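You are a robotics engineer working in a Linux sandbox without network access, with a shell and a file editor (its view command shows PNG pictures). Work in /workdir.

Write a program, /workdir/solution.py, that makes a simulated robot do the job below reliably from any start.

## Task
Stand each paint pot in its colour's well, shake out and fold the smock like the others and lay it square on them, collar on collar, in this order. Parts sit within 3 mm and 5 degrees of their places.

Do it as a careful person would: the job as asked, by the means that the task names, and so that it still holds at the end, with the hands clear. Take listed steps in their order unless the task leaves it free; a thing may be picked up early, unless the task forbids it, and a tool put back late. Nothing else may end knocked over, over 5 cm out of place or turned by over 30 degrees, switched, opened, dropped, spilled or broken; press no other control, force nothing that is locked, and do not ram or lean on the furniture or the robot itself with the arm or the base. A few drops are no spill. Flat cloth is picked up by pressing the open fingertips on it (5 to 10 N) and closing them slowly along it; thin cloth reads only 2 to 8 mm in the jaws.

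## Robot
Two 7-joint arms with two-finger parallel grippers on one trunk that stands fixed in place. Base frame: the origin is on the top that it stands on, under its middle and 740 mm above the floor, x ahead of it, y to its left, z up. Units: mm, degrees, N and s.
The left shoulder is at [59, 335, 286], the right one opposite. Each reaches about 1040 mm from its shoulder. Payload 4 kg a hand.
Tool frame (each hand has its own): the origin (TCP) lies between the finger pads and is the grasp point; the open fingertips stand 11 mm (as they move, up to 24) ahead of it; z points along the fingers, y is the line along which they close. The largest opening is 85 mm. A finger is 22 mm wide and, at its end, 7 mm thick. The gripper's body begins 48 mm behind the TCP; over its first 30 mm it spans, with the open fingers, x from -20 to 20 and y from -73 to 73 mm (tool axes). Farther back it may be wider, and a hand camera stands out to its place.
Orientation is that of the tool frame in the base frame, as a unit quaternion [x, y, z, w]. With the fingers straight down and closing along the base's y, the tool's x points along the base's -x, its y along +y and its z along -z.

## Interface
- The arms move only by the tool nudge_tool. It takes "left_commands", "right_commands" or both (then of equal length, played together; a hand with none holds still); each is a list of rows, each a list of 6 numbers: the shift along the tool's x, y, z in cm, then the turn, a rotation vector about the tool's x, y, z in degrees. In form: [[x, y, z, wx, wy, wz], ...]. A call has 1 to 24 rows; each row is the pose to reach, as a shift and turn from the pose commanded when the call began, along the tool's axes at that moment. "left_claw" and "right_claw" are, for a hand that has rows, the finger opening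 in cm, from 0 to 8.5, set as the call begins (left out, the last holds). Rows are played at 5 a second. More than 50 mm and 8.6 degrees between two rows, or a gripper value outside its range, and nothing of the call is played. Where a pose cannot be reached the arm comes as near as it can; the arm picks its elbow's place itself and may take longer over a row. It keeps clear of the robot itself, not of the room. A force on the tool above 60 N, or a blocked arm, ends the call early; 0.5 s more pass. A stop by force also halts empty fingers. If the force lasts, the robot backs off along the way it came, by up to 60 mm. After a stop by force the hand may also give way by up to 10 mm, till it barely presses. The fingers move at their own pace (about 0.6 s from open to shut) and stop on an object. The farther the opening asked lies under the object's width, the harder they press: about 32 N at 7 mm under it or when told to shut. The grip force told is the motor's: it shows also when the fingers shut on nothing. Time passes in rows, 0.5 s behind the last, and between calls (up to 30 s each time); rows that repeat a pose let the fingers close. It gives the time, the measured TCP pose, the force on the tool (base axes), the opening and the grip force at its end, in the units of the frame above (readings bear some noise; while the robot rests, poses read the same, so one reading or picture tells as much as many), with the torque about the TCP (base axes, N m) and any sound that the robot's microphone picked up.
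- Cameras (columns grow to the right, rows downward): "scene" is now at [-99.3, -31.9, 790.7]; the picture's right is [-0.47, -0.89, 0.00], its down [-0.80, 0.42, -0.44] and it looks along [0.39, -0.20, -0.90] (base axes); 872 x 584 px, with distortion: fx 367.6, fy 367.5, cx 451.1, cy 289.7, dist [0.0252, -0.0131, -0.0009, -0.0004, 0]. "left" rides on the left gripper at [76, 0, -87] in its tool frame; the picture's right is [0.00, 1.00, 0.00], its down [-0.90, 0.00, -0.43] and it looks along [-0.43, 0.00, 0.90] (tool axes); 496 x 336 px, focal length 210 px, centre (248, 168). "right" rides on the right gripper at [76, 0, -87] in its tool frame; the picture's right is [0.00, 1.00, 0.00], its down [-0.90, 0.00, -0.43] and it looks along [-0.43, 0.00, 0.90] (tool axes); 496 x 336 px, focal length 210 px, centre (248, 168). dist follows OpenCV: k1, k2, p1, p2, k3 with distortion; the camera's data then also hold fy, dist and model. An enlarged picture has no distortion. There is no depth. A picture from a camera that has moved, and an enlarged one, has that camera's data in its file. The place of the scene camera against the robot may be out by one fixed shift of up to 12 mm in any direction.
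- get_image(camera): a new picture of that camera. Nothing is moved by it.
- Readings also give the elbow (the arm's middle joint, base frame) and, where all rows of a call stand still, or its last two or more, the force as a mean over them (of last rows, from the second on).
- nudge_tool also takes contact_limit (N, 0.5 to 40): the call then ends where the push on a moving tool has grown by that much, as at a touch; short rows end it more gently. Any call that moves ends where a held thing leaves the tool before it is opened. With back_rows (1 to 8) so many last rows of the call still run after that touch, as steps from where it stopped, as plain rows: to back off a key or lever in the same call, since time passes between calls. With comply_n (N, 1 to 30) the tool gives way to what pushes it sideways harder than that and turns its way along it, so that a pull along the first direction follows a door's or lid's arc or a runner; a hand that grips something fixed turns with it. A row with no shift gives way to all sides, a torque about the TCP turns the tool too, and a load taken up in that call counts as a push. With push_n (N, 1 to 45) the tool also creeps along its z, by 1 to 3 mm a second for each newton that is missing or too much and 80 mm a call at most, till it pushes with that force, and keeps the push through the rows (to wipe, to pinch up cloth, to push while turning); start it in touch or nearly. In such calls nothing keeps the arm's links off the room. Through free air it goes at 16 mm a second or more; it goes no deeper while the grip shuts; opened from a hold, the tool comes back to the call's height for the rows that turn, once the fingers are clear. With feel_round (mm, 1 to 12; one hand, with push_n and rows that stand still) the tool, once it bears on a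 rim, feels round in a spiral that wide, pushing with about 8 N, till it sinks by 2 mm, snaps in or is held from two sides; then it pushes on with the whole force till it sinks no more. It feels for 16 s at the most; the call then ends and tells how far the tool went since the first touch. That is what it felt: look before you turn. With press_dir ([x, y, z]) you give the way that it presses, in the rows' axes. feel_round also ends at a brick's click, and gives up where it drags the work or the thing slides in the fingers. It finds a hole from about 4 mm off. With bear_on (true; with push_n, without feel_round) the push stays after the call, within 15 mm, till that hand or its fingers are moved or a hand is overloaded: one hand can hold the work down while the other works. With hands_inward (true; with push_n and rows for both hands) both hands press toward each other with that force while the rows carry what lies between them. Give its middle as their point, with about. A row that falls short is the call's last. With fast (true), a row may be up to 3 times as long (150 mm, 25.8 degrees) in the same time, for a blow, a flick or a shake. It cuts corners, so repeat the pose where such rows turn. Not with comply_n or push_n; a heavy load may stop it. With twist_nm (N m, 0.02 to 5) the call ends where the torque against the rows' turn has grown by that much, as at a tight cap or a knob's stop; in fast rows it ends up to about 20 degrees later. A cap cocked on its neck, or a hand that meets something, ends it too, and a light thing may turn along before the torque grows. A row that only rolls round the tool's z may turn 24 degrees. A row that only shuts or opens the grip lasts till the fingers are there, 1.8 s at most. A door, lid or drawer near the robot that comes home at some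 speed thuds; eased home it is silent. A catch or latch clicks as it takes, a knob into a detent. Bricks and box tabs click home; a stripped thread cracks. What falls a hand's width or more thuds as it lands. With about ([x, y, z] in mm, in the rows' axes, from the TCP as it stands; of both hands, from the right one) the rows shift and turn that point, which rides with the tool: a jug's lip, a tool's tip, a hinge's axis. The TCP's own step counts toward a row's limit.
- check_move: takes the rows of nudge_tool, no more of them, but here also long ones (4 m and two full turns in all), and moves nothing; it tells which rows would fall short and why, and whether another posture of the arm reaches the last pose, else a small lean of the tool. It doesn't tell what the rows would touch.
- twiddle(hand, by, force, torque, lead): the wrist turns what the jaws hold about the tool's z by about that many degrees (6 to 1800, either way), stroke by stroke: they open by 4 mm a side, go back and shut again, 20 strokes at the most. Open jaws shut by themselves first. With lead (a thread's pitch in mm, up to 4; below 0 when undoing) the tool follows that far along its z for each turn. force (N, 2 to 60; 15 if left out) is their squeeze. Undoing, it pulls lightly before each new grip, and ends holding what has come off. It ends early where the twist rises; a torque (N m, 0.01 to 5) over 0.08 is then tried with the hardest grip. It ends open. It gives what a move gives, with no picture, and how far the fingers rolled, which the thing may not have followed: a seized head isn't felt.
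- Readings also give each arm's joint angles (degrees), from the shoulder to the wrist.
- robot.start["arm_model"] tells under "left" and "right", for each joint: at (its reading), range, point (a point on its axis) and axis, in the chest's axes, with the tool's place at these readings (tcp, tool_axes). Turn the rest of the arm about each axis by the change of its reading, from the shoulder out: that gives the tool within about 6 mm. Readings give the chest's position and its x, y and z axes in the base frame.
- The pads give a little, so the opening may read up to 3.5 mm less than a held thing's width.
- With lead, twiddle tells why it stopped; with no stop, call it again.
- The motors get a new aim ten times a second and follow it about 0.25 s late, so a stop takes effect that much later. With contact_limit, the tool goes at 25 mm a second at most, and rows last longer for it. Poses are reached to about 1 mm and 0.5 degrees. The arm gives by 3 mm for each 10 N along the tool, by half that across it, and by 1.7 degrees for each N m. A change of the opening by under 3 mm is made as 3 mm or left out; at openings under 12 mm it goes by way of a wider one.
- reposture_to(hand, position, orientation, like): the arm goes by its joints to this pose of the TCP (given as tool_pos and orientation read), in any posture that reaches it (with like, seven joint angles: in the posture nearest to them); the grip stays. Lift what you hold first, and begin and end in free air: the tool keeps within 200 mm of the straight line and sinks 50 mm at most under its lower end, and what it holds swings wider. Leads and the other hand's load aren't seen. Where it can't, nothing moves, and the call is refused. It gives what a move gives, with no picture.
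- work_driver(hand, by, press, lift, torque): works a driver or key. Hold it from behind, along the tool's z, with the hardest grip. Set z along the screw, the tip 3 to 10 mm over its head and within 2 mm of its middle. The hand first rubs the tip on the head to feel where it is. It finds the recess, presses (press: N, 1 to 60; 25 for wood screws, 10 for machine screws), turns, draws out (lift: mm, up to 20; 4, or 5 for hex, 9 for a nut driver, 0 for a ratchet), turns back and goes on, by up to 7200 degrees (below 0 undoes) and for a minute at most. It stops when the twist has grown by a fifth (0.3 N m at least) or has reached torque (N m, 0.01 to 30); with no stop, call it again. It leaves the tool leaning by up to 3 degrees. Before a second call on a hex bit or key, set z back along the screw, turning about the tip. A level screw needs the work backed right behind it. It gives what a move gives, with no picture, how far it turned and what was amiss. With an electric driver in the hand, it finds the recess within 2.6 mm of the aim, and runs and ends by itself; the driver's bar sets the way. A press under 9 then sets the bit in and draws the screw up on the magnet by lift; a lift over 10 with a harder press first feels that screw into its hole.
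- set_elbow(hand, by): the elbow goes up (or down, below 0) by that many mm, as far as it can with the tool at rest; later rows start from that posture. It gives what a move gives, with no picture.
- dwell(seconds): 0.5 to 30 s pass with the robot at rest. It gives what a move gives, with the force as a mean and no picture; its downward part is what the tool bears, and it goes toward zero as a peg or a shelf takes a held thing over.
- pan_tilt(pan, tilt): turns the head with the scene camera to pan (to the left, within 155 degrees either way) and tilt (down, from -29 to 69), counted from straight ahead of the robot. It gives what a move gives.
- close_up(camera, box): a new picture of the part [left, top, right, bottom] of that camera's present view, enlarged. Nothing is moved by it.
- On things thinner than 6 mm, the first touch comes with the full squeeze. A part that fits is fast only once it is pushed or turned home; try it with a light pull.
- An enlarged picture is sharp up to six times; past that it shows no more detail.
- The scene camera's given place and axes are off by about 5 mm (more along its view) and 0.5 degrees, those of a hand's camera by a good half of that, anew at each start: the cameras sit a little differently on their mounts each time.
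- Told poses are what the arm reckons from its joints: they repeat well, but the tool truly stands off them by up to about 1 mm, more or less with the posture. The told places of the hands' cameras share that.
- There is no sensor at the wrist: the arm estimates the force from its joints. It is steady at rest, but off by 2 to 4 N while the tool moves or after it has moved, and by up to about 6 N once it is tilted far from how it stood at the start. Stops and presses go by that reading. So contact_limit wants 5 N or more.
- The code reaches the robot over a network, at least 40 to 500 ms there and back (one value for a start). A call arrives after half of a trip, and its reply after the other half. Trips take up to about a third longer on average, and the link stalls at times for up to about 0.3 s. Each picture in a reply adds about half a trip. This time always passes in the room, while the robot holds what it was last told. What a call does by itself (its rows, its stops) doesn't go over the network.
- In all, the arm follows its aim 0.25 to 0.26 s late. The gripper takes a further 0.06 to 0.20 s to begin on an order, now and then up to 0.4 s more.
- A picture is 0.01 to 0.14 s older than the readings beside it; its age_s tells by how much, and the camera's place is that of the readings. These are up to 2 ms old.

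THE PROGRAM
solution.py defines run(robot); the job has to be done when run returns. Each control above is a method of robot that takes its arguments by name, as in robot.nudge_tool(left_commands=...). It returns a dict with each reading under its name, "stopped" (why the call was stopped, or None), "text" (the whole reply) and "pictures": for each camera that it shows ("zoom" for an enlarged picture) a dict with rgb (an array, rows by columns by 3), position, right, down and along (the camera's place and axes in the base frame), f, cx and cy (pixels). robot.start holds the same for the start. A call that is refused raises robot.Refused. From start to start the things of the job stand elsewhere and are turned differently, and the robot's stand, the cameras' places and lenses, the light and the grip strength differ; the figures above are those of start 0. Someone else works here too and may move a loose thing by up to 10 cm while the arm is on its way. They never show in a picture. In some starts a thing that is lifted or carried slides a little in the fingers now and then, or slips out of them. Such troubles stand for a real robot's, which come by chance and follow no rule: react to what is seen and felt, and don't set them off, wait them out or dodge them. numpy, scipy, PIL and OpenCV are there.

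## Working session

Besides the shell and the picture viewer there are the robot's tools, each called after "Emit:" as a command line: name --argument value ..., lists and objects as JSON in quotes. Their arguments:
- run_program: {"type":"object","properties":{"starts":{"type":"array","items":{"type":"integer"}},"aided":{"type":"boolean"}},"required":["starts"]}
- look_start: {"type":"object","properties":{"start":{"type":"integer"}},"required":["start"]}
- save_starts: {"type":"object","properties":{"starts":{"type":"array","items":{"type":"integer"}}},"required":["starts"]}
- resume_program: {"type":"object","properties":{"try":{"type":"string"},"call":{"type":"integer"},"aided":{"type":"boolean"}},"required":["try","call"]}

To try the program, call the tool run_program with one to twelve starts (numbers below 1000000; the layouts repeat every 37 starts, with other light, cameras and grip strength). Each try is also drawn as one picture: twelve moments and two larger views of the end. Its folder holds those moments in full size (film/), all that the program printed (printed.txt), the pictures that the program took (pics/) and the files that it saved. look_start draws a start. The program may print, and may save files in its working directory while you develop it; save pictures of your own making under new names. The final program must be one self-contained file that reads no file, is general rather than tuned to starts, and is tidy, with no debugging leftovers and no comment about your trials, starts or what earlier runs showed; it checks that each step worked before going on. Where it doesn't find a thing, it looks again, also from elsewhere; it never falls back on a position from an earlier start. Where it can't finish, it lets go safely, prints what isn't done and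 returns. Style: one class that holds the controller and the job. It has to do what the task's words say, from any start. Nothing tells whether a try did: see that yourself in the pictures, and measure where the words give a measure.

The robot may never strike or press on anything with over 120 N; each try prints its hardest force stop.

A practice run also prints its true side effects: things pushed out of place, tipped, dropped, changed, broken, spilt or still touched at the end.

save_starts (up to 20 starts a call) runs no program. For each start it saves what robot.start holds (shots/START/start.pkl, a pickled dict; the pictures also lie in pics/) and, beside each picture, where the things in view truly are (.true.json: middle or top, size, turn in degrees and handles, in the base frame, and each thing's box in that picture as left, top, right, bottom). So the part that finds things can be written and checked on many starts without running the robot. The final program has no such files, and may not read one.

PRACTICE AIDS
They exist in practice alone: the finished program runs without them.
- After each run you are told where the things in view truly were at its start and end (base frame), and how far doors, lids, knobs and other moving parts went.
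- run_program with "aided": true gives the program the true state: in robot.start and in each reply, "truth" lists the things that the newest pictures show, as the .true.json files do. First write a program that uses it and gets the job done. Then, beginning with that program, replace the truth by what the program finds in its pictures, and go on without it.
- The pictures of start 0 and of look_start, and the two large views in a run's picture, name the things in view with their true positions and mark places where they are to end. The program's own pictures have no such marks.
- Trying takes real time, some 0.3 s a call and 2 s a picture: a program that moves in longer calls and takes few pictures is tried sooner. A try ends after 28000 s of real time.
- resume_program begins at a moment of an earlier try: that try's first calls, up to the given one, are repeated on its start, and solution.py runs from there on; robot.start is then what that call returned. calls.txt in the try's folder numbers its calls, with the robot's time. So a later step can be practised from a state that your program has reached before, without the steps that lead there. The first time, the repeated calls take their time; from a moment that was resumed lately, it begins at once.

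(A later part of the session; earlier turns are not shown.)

Emit:
run_program --starts '[1,6,8,9,11,19,20,22,24,28,34,4]' --aided true

```text
start 1: the program ran to its end; ended at 580 s after 294 calls; force stops 0; side effects: none; picture: runs/041_start1/film.png
truly, at the start (base frame, mm): paint pot middle [446.0, 179.0, 23.0], turned -34.0 degrees; paint pot middle [496.0, -13.0, 32.0], turned -17.0 degrees; paint pot middle [415.0, -53.0, 32.0], turned 100.0 degrees; paint pot middle [506.0, 94.0, 32.0], turned -109.0 degrees; paint pot middle [385.0, 17.0, 32.0], turned -74.0 degrees; yellow painting smock middle [110.0, -748.0, 32.0], its own corners (two of the hem, then the upper outer ends) [[105.0, -827.0, 1.0], [105.0, -754.0, 1.0], [214.0, -711.0, 1.0], [27.0, -793.0, 1.0]], the middle of its top edge [142.0, -668.0, 5.0], 21% lying open; folded smock middle [384.0, -702.0, 40.0], turned 95.0 degrees; pots board middle [370.0, 15.0, 5.0], turned 90.0 degrees; folded smock middle [371.0, -709.0, 19.0], turned 92.0 degrees; beech pot holder middle [288.0, 15.0, 18.0], turned 90.0 degrees; smock board middle [379.0, -707.0, 5.0], turned 93.0 degrees
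truly, at the end (base frame, mm): paint pot middle [258.0, -44.0, 40.0], turned -34.0 degrees; paint pot middle [259.0, 15.0, 40.0], turned 13.0 degrees; paint pot middle [258.0, 73.0, 40.0], turned 100.0 degrees; paint pot middle [318.0, -43.0, 40.0], turned -109.0 degrees; paint pot middle [319.0, 74.0, 40.0], turned -59.0 degrees; yellow painting smock middle [401.0, -690.0, 63.0], its own corners (two of the hem, then the upper outer ends) [[328.0, -797.0, 66.0], [316.0, -654.0, 54.0], [348.0, -640.0, 70.0], [372.0, -676.0, 72.0]], the middle of its top edge [280.0, -678.0, 52.0], 30% lying open; folded smock middle [383.0, -696.0, 40.0], turned 95.0 degrees
Done.

start 6: the program ran to its end; ended at 948 s after 397 calls; force stops 0; side effects: none; picture: runs/041_start6/film.png
truly, at the start (base frame, mm): paint pot middle [180.0, 313.0, 23.0], turned -180.0 degrees; paint pot middle [396.0, 139.0, 32.0], turned 2.0 degrees; paint pot middle [353.0, 199.0, 32.0], turned 94.0 degrees; paint pot middle [299.0, 267.0, 32.0], turned 93.0 degrees; paint pot middle [265.0, 187.0, 32.0], turned 29.0 degrees; yellow painting smock middle [607.0, -610.0, 32.0], its own corners (two of the hem, then the upper outer ends) [[649.0, -677.0, 2.0], [607.0, -618.0, 1.0], [670.0, -519.0, 1.0], [566.0, -695.0, 1.0]], the middle of its top edge [586.0, -526.0, 5.0], 20% lying open; folded smock middle [751.0, -326.0, 40.0], turned 123.0 degrees; pots board middle [251.0, 130.0, 5.0], turned 135.0 degrees; folded smock middle [742.0, -332.0, 19.0], turned 121.0 degrees; smock board middle [749.0, -333.0, 5.0], turned 122.0 degrees; beech pot holder middle [193.0, 72.0, 18.0], turned 135.0 degrees
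truly, at the end (base frame, mm): paint pot middle [200.0, -7.0, 40.0], turned 147.0 degrees; paint pot middle [162.0, 36.0, 40.0], turned 28.0 degrees; paint pot middle [124.0, 80.0, 40.0], turned 105.0 degrees; paint pot middle [244.0, 33.0, 40.0], turned 87.0 degrees; paint pot middle [168.0, 120.0, 40.0], turned 25.0 degrees; yellow painting smock middle [559.0, -47.0, 8.0], its own corners (two of the hem, then the upper outer ends) [[383.0, 85.0, 18.0], [427.0, 123.0, 16.0], [690.0, -119.0, 14.0], [665.0, -91.0, 5.0]], the middle of its top edge [697.0, -181.0, 2.0], 52% lying open
LATE

start 8: the program ran to its end; ended at 657 s after 318 calls; force stops 0; side effects: none; picture: runs/041_start8/film.png
truly, at the start (base frame, mm): paint pot middle [283.0, 74.0, 23.0], turned -9.0 degrees; paint pot middle [462.0, -117.0, 19.0], turned -96.0 degrees; paint pot middle [315.0, -153.0, 32.0], turned 100.0 degrees; paint pot middle [380.0, -20.0, 32.0], turned 83.0 degrees; paint pot middle [292.0, -63.0, 32.0], turned -82.0 degrees; yellow painting smock middle [-12.0, -840.0, 32.0], its own corners (two of the hem, then the upper outer ends) [[0.0, -918.0, 1.0], [-15.0, -847.0, 1.0], [82.0, -782.0, 1.0], [-84.0, -901.0, 1.0]], the middle of its top edge [3.0, -755.0, 5.0], 21% lying open; folded smock middle [309.0, -815.0, 40.0], turned 104.0 degrees; folded smock middle [299.0, -828.0, 19.0], turned 102.0 degrees; smock board middle [305.0, -821.0, 5.0], turned 103.0 degrees; pots board middle [270.0, -85.0, 5.0], turned 90.0 degrees; beech pot holder middle [188.0, -85.0, 18.0], turned 90.0 degrees
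truly, at the end (base frame, mm): paint pot middle [160.0, -143.0, 40.0], turned -4.0 degrees; paint pot middle [161.0, -86.0, 40.0], turned -78.0 degrees; paint pot middle [160.0, -28.0, 40.0], turned 115.0 degrees; paint pot middle [221.0, -143.0, 40.0], turned 83.0 degrees; paint pot middle [220.0, -27.0, 40.0], turned -57.0 degrees; yellow painting smock middle [323.0, -809.0, 63.0], its own corners (two of the hem, then the upper outer ends) [[234.0, -930.0, 57.0], [225.0, -775.0, 62.0], [267.0, -765.0, 77.0], [293.0, -792.0, 72.0]], the middle of its top edge [214.0, -816.0, 52.0], 29% lying open
Done.

start 9: the program ran to its end; ended at 654 s after 294 calls; force stops 0; side effects: none; picture: runs/041_start9/film.png
truly, at the start (base frame, mm): paint pot middle [361.0, 399.0, 23.0], turned -162.0 degrees; paint pot middle [510.0, 145.0, 32.0], turned -131.0 degrees; paint pot middle [423.0, 132.0, 32.0], turned 175.0 degrees; paint pot middle [480.0, 311.0, 32.0], turned 124.0 degrees; paint pot middle [415.0, 215.0, 32.0], turned 150.0 degrees; yellow painting smock middle [84.0, -521.0, 32.0], its own corners (two of the hem, then the upper outer ends) [[113.0, -595.0, 1.0], [83.0, -529.0, 1.0], [163.0, -444.0, 1.0], [28.0, -597.0, 1.0]], the middle of its top edge [80.0, -435.0, 5.0], 21% lying open; pots board middle [370.0, 215.0, 5.0], turned 90.0 degrees; beech pot holder middle [288.0, 215.0, 18.0], turned 90.0 degrees
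truly, at the end (base frame, mm): paint pot middle [257.0, 158.0, 40.0], turned 138.0 degrees; paint pot middle [259.0, 215.0, 40.0], turned -162.0 degrees; paint pot middle [258.0, 274.0, 40.0], turned 175.0 degrees; paint pot middle [317.0, 158.0, 40.0], turned 94.0 degrees; paint pot middle [318.0, 274.0, 40.0], turned 150.0 degrees; yellow painting smock middle [421.0, -528.0, 64.0], its own corners (two of the hem, then the upper outer ends) [[327.0, -585.0, 60.0], [341.0, -498.0, 59.0], [368.0, -487.0, 67.0], [394.0, -495.0, 74.0]], the middle of its top edge [303.0, -532.0, 52.0], 28% lying open; folded smock middle [409.0, -528.0, 40.0], turned 93.0 degrees; folded smock middle [398.0, -534.0, 19.0], turned 90.0 degrees; smock board middle [404.0, -533.0, 5.0], turned 91.0 degrees; pots board middle [370.0, 215.0, 5.0], turned 90.0 degrees
Done.

start 11: the program ran to its end; ended at 783 s after 401 calls; force stops 0; side effects: none; picture: runs/041_start11/film.png
truly, at the start (base frame, mm): paint pot middle [304.0, 198.0, 23.0], turned 107.0 degrees; paint pot middle [411.0, -73.0, 32.0], turned 77.0 degrees; paint pot middle [303.0, 0.0, 32.0], turned -161.0 degrees; paint pot middle [459.0, 79.0, 19.0], turned -94.0 degrees; paint pot middle [354.0, 66.0, 32.0], turned -77.0 degrees; yellow painting smock middle [-2.0, -748.0, 32.0], its own corners (two of the hem, then the upper outer ends) [[-19.0, -825.0, 1.0], [-8.0, -753.0, 1.0], [106.0, -726.0, 1.0], [-91.0, -780.0, 1.0]], the middle of its top edge [41.0, -673.0, 5.0], 21% lying open; pots board middle [270.0, 15.0, 5.0], turned 90.0 degrees; folded smock middle [297.0, -730.0, 40.0], turned 90.0 degrees; folded smock middle [287.0, -732.0, 19.0], turned 87.0 degrees; beech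 pot holder middle [188.0, 15.0, 18.0], turned 90.0 degrees
truly, at the end (base frame, mm): paint pot middle [156.0, -43.0, 40.0], turned 122.0 degrees; paint pot middle [156.0, 15.0, 40.0], turned 123.0 degrees; paint pot middle [157.0, 74.0, 40.0], turned -151.0 degrees; paint pot middle [217.0, -42.0, 40.0], turned -114.0 degrees; paint pot middle [217.0, 74.0, 40.0], turned -91.0 degrees; yellow painting smock middle [306.0, -726.0, 65.0], its own corners (two of the hem, then the upper outer ends) [[203.0, -818.0, 62.0], [229.0, -696.0, 58.0], [238.0, -651.0, 59.0], [309.0, -705.0, 75.0]], the middle of its top edge [190.0, -734.0, 52.0], 27% lying open
Done.

start 19: the program ran to its end; ended at 659 s after 355 calls; force stops 0; side effects: none; picture: runs/041_start19/film.png
truly, at the start (base frame, mm): paint pot middle [467.0, 178.0, 23.0], turned 177.0 degrees; paint pot middle [431.0, -66.0, 32.0], turned -160.0 degrees; paint pot middle [563.0, -75.0, 18.0], turned 83.0 degrees; paint pot middle [480.0, 23.0, 32.0], turned -123.0 degrees; paint pot middle [415.0, 15.0, 32.0], turned 150.0 degrees; yellow painting smock middle [64.0, -763.0, 32.0], its own corners (two of the hem, then the upper outer ends) [[84.0, -840.0, 1.0], [62.0, -770.0, 1.0], [152.0, -695.0, 1.0], [-1.0, -831.0, 1.0]], the middle of its top edge [70.0, -677.0, 5.0], 21% lying open; pots board middle [370.0, 15.0, 5.0], turned 90.0 degrees; beech pot holder middle [288.0, 15.0, 18.0], turned 90.0 degrees; folded smock middle [401.0, -730.0, 40.0], turned 107.0 degrees; folded smock middle [391.0, -742.0, 19.0], turned 104.0 degrees; smock board middle [397.0, -736.0, 5.0], turned 106.0 degrees
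truly, at the end (base frame, mm): paint pot middle [259.0, -44.0, 40.0], turned 177.0 degrees; paint pot middle [259.0, 14.0, 40.0], turned -129.0 degrees; paint pot middle [259.0, 72.0, 40.0], turned 130.0 degrees; paint pot middle [320.0, -44.0, 40.0], turned -123.0 degrees; paint pot middle [320.0, 66.0, 41.0], turned 174.0 degrees; yellow painting smock middle [411.0, -722.0, 63.0], its own corners (two of the hem, then the upper outer ends) [[329.0, -845.0, 54.0], [325.0, -686.0, 68.0], [374.0, -689.0, 63.0], [356.0, -713.0, 82.0]], the middle of its top edge [302.0, -741.0, 52.0], 30% lying open
Done.

start 20: the program ran to its end; ended at 1020 s after 477 calls; force stops 0; side effects: none; picture: runs/041_start20/film.png
truly, at the start (base frame, mm): paint pot middle [339.0, 244.0, 32.0], turned -33.0 degrees; paint pot middle [461.0, 121.0, 18.0], turned -94.0 degrees; paint pot middle [315.0, 97.0, 32.0], turned 100.0 degrees; paint pot middle [407.0, 241.0, 32.0], turned -88.0 degrees; paint pot middle [315.0, 165.0, 32.0], turned 150.0 degrees; yellow painting smock middle [-49.0, -615.0, 32.0], its own corners (two of the hem, then the upper outer ends) [[-58.0, -694.0, 1.0], [-54.0, -621.0, 1.0], [57.0, -584.0, 1.0], [-134.0, -656.0, 1.0]], the middle of its top edge [-12.0, -537.0, 5.0], 20% lying open; pots board middle [270.0, 165.0, 5.0], turned 90.0 degrees; beech pot holder middle [188.0, 165.0, 18.0], turned 90.0 degrees; folded smock middle [299.0, -530.0, 40.0], turned 88.0 degrees; folded smock middle [289.0, -530.0, 19.0], turned 85.0 degrees; smock board middle [294.0, -534.0, 5.0], turned 87.0 degrees
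truly, at the end (base frame, mm): paint pot middle [160.0, 107.0, 40.0], turned -18.0 degrees; paint pot middle [158.0, 164.0, 40.0], turned -145.0 degrees; paint pot middle [159.0, 224.0, 40.0], turned 175.0 degrees; paint pot middle [220.0, 107.0, 40.0], turned -103.0 degrees; paint pot middle [220.0, 223.0, 40.0], turned 165.0 degrees; yellow painting smock middle [320.0, -527.0, 62.0], its own corners (two of the hem, then the upper outer ends) [[226.0, -626.0, 55.0], [230.0, -471.0, 59.0], [275.0, -467.0, 69.0], [247.0, -529.0, 69.0]], the middle of its top edge [215.0, -473.0, 53.0], 31% lying open; folded smock middle [318.0, -541.0, 40.0], turned 84.0 degrees; folded smock middle [303.0, -534.0, 19.0], turned 85.0 degrees; smock board middle [303.0, -533.0, 5.0], turned 87.0 degrees; pots board middle [270.0, 165.0, 5.0], turned 90.0 degrees
Done.

start 22: the program ran to its end; ended at 1030 s after 495 calls; force stops 2, the hardest at 60 N; side effects: pressed on wallx- with the arm or base; picture: runs/041_start22/film.png
truly, at the start (base frame, mm): paint pot middle [351.0, 61.0, 18.0], turned -6.0 degrees; paint pot middle [464.0, -116.0, 18.0], turned -86.0 degrees; paint pot middle [347.0, -156.0, 32.0], turned -144.0 degrees; paint pot middle [465.0, -24.0, 19.0], turned 98.0 degrees; paint pot middle [280.0, -98.0, 32.0], turned -90.0 degrees; yellow painting smock middle [-34.0, -864.0, 32.0], its own corners (two of the hem, then the upper outer ends) [[-1.0, -936.0, 1.0], [-35.0, -871.0, 1.0], [40.0, -782.0, 1.0], [-86.0, -942.0, 1.0]], the middle of its top edge [-43.0, -778.0, 5.0], 20% lying open; folded smock middle [300.0, -748.0, 40.0], turned 84.0 degrees; folded smock middle [290.0, -745.0, 19.0], turned 81.0 degrees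; smock board middle [295.0, -752.0, 5.0], turned 83.0 degrees; pots board middle [270.0, -85.0, 5.0], turned 90.0 degrees; beech pot holder middle [188.0, -85.0, 18.0], turned 90.0 degrees
truly, at the end (base frame, mm): paint pot middle [164.0, -151.0, 40.0], turned -37.0 degrees; paint pot middle [164.0, -93.0, 40.0], turned -141.0 degrees; paint pot middle [162.0, -35.0, 40.0], turned -124.0 degrees; paint pot middle [225.0, -151.0, 40.0], turned 166.0 degrees; paint pot middle [222.0, -35.0, 40.0], turned -74.0 degrees; yellow painting smock middle [168.0, -387.0, 17.0], its own corners (two of the hem, then the upper outer ends) [[171.0, -555.0, 2.0], [151.0, -525.0, 13.0], [275.0, -349.0, 7.0], [167.0, -337.0, 5.0]], the middle of its top edge [162.0, -267.0, 24.0], 31% lying open
LATE

start 24: the program ran to its end; ended at 589 s after 318 calls; force stops 0; side effects: none; picture: runs/041_start24/film.png
truly, at the start (base frame, mm): paint pot middle [188.0, 319.0, 23.0], turned 132.0 degrees; paint pot middle [394.0, 156.0, 32.0], turned -9.0 degrees; paint pot middle [331.0, 114.0, 32.0], turned 145.0 degrees; paint pot middle [306.0, 233.0, 32.0], turned 170.0 degrees; paint pot middle [283.0, 162.0, 32.0], turned -165.0 degrees; yellow painting smock middle [586.0, -639.0, 32.0], its own corners (two of the hem, then the upper outer ends) [[637.0, -699.0, 2.0], [587.0, -647.0, 1.0], [634.0, -540.0, 1.0], [557.0, -729.0, 1.0]], the middle of its top edge [553.0, -559.0, 5.0], 20% lying open; pots board middle [251.0, 130.0, 5.0], turned 135.0 degrees; beech pot holder middle [193.0, 72.0, 18.0], turned 135.0 degrees; folded smock middle [816.0, -389.0, 40.0], turned 132.0 degrees
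truly, at the end (base frame, mm): paint pot middle [212.0, 10.0, 40.0], turned 99.0 degrees; paint pot middle [171.0, 51.0, 40.0], turned 21.0 degrees; paint pot middle [130.0, 92.0, 40.0], turned 160.0 degrees; paint pot middle [255.0, 53.0, 40.0], turned 173.0 degrees; paint pot middle [173.0, 134.0, 40.0], turned -150.0 degrees; yellow painting smock middle [815.0, -386.0, 62.0], its own corners (two of the hem, then the upper outer ends) [[779.0, -483.0, 60.0], [702.0, -397.0, 55.0], [729.0, -392.0, 69.0], [770.0, -429.0, 65.0]], the middle of its top edge [735.0, -471.0, 52.0], 29% lying open
Done.

start 28: the program ran to its end; ended at 641 s after 340 calls; force stops 0; side effects: none; picture: runs/041_start28/film.png
truly, at the start (base frame, mm): paint pot middle [209.0, 293.0, 18.0], turned -138.0 degrees; paint pot middle [383.0, 171.0, 32.0], turned 94.0 degrees; paint pot middle [331.0, 115.0, 32.0], turned 145.0 degrees; paint pot middle [290.0, 290.0, 32.0], turned 48.0 degrees; paint pot middle [283.0, 163.0, 32.0], turned -165.0 degrees; yellow painting smock middle [584.0, -630.0, 32.0], its own corners (two of the hem, then the upper outer ends) [[617.0, -703.0, 2.0], [583.0, -638.0, 1.0], [658.0, -549.0, 1.0], [532.0, -709.0, 1.0]], the middle of its top edge [575.0, -544.0, 5.0], 21% lying open; pots board middle [251.0, 131.0, 5.0], turned 135.0 degrees; beech pot holder middle [193.0, 73.0, 18.0], turned 135.0 degrees
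truly, at the end (base frame, mm): paint pot middle [214.0, 12.0, 40.0], turned 105.0 degrees; paint pot middle [175.0, 53.0, 40.0], turned 123.0 degrees; paint pot middle [134.0, 95.0, 40.0], turned 158.0 degrees; paint pot middle [257.0, 53.0, 40.0], turned 32.0 degrees; paint pot middle [177.0, 137.0, 40.0], turned -150.0 degrees; yellow painting smock middle [760.0, -324.0, 64.0], its own corners (two of the hem, then the upper outer ends) [[752.0, -441.0, 53.0], [669.0, -339.0, 60.0], [683.0, -329.0, 72.0], [732.0, -325.0, 70.0]], the middle of its top edge [672.0, -404.0, 52.0], 29% lying open; folded smock middle [752.0, -343.0, 40.0], turned 140.0 degrees
Done.

start 34: the program ran to its end; ended at 1067 s after 485 calls; force stops 0; side effects: none; picture: runs/041_start34/film.png
truly, at the start (base frame, mm): paint pot middle [382.0, 56.0, 23.0], turned 16.0 degrees; paint pot middle [515.0, -179.0, 32.0], turned 119.0 degrees; paint pot middle [415.0, -153.0, 32.0], turned 100.0 degrees; paint pot middle [492.0, -20.0, 32.0], turned -150.0 degrees; paint pot middle [440.0, -94.0, 32.0], turned 95.0 degrees; yellow painting smock middle [91.0, -886.0, 32.0], its own corners (two of the hem, then the upper outer ends) [[103.0, -964.0, 1.0], [88.0, -893.0, 1.0], [186.0, -828.0, 1.0], [19.0, -947.0, 1.0]], the middle of its top edge [106.0, -801.0, 5.0], 21% lying open; folded smock middle [400.0, -798.0, 40.0], turned 76.0 degrees; folded smock middle [390.0, -797.0, 19.0], turned 74.0 degrees; smock board middle [393.0, -801.0, 5.0], turned 75.0 degrees; pots board middle [370.0, -85.0, 5.0], turned 90.0 degrees; beech pot holder middle [288.0, -85.0, 18.0], turned 90.0 degrees
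truly, at the end (base frame, mm): paint pot middle [257.0, -144.0, 40.0], turned -130.0 degrees; paint pot middle [257.0, -85.0, 40.0], turned 105.0 degrees; paint pot middle [259.0, -27.0, 40.0], turned 130.0 degrees; paint pot middle [317.0, -143.0, 40.0], turned -165.0 degrees; paint pot middle [319.0, -28.0, 40.0], turned 110.0 degrees; yellow painting smock middle [419.0, -807.0, 64.0], its own corners (two of the hem, then the upper outer ends) [[341.0, -805.0, 57.0], [380.0, -727.0, 65.0], [393.0, -761.0, 59.0], [367.0, -784.0, 77.0]], the middle of its top edge [292.0, -783.0, 52.0], 29% lying open; folded smock middle [396.0, -797.0, 40.0], turned 77.0 degrees
Done.

start 4: the program ran to its end; ended at 895 s after 460 calls; force stops 0; side effects: none; picture: runs/041_start4/film.png
truly, at the start (base frame, mm): paint pot middle [295.0, 199.0, 23.0], turned 40.0 degrees; paint pot middle [510.0, 48.0, 18.0], turned -89.0 degrees; paint pot middle [451.0, -128.0, 32.0], turned 164.0 degrees; paint pot middle [350.0, -114.0, 32.0], turned -61.0 degrees; paint pot middle [513.0, -5.0, 18.0], turned 80.0 degrees; yellow painting smock middle [32.0, -803.0, 32.0], its own corners (two of the hem, then the upper outer ends) [[11.0, -880.0, 1.0], [26.0, -808.0, 1.0], [141.0, -788.0, 1.0], [-58.0, -831.0, 1.0]], the middle of its top edge [79.0, -731.0, 5.0], 20% lying open; folded smock middle [329.0, -824.0, 40.0], turned 91.0 degrees; folded smock middle [319.0, -828.0, 19.0], turned 88.0 degrees; smock board middle [324.0, -829.0, 5.0], turned 90.0 degrees; pots board middle [320.0, -35.0, 5.0], turned 90.0 degrees; beech pot holder middle [238.0, -35.0, 18.0], turned 90.0 degrees
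truly, at the end (base frame, mm): paint pot middle [208.0, -93.0, 40.0], turned 25.0 degrees; paint pot middle [208.0, -35.0, 40.0], turned 28.0 degrees; paint pot middle [208.0, 23.0, 40.0], turned -166.0 degrees; paint pot middle [269.0, -93.0, 40.0], turned -45.0 degrees; paint pot middle [268.0, 23.0, 40.0], turned 54.0 degrees; yellow painting smock middle [336.0, -815.0, 63.0], its own corners (two of the hem, then the upper outer ends) [[236.0, -926.0, 48.0], [253.0, -768.0, 58.0], [280.0, -743.0, 71.0], [290.0, -801.0, 79.0]], the middle of its top edge [222.0, -800.0, 52.0], 31% lying open
Done.
```

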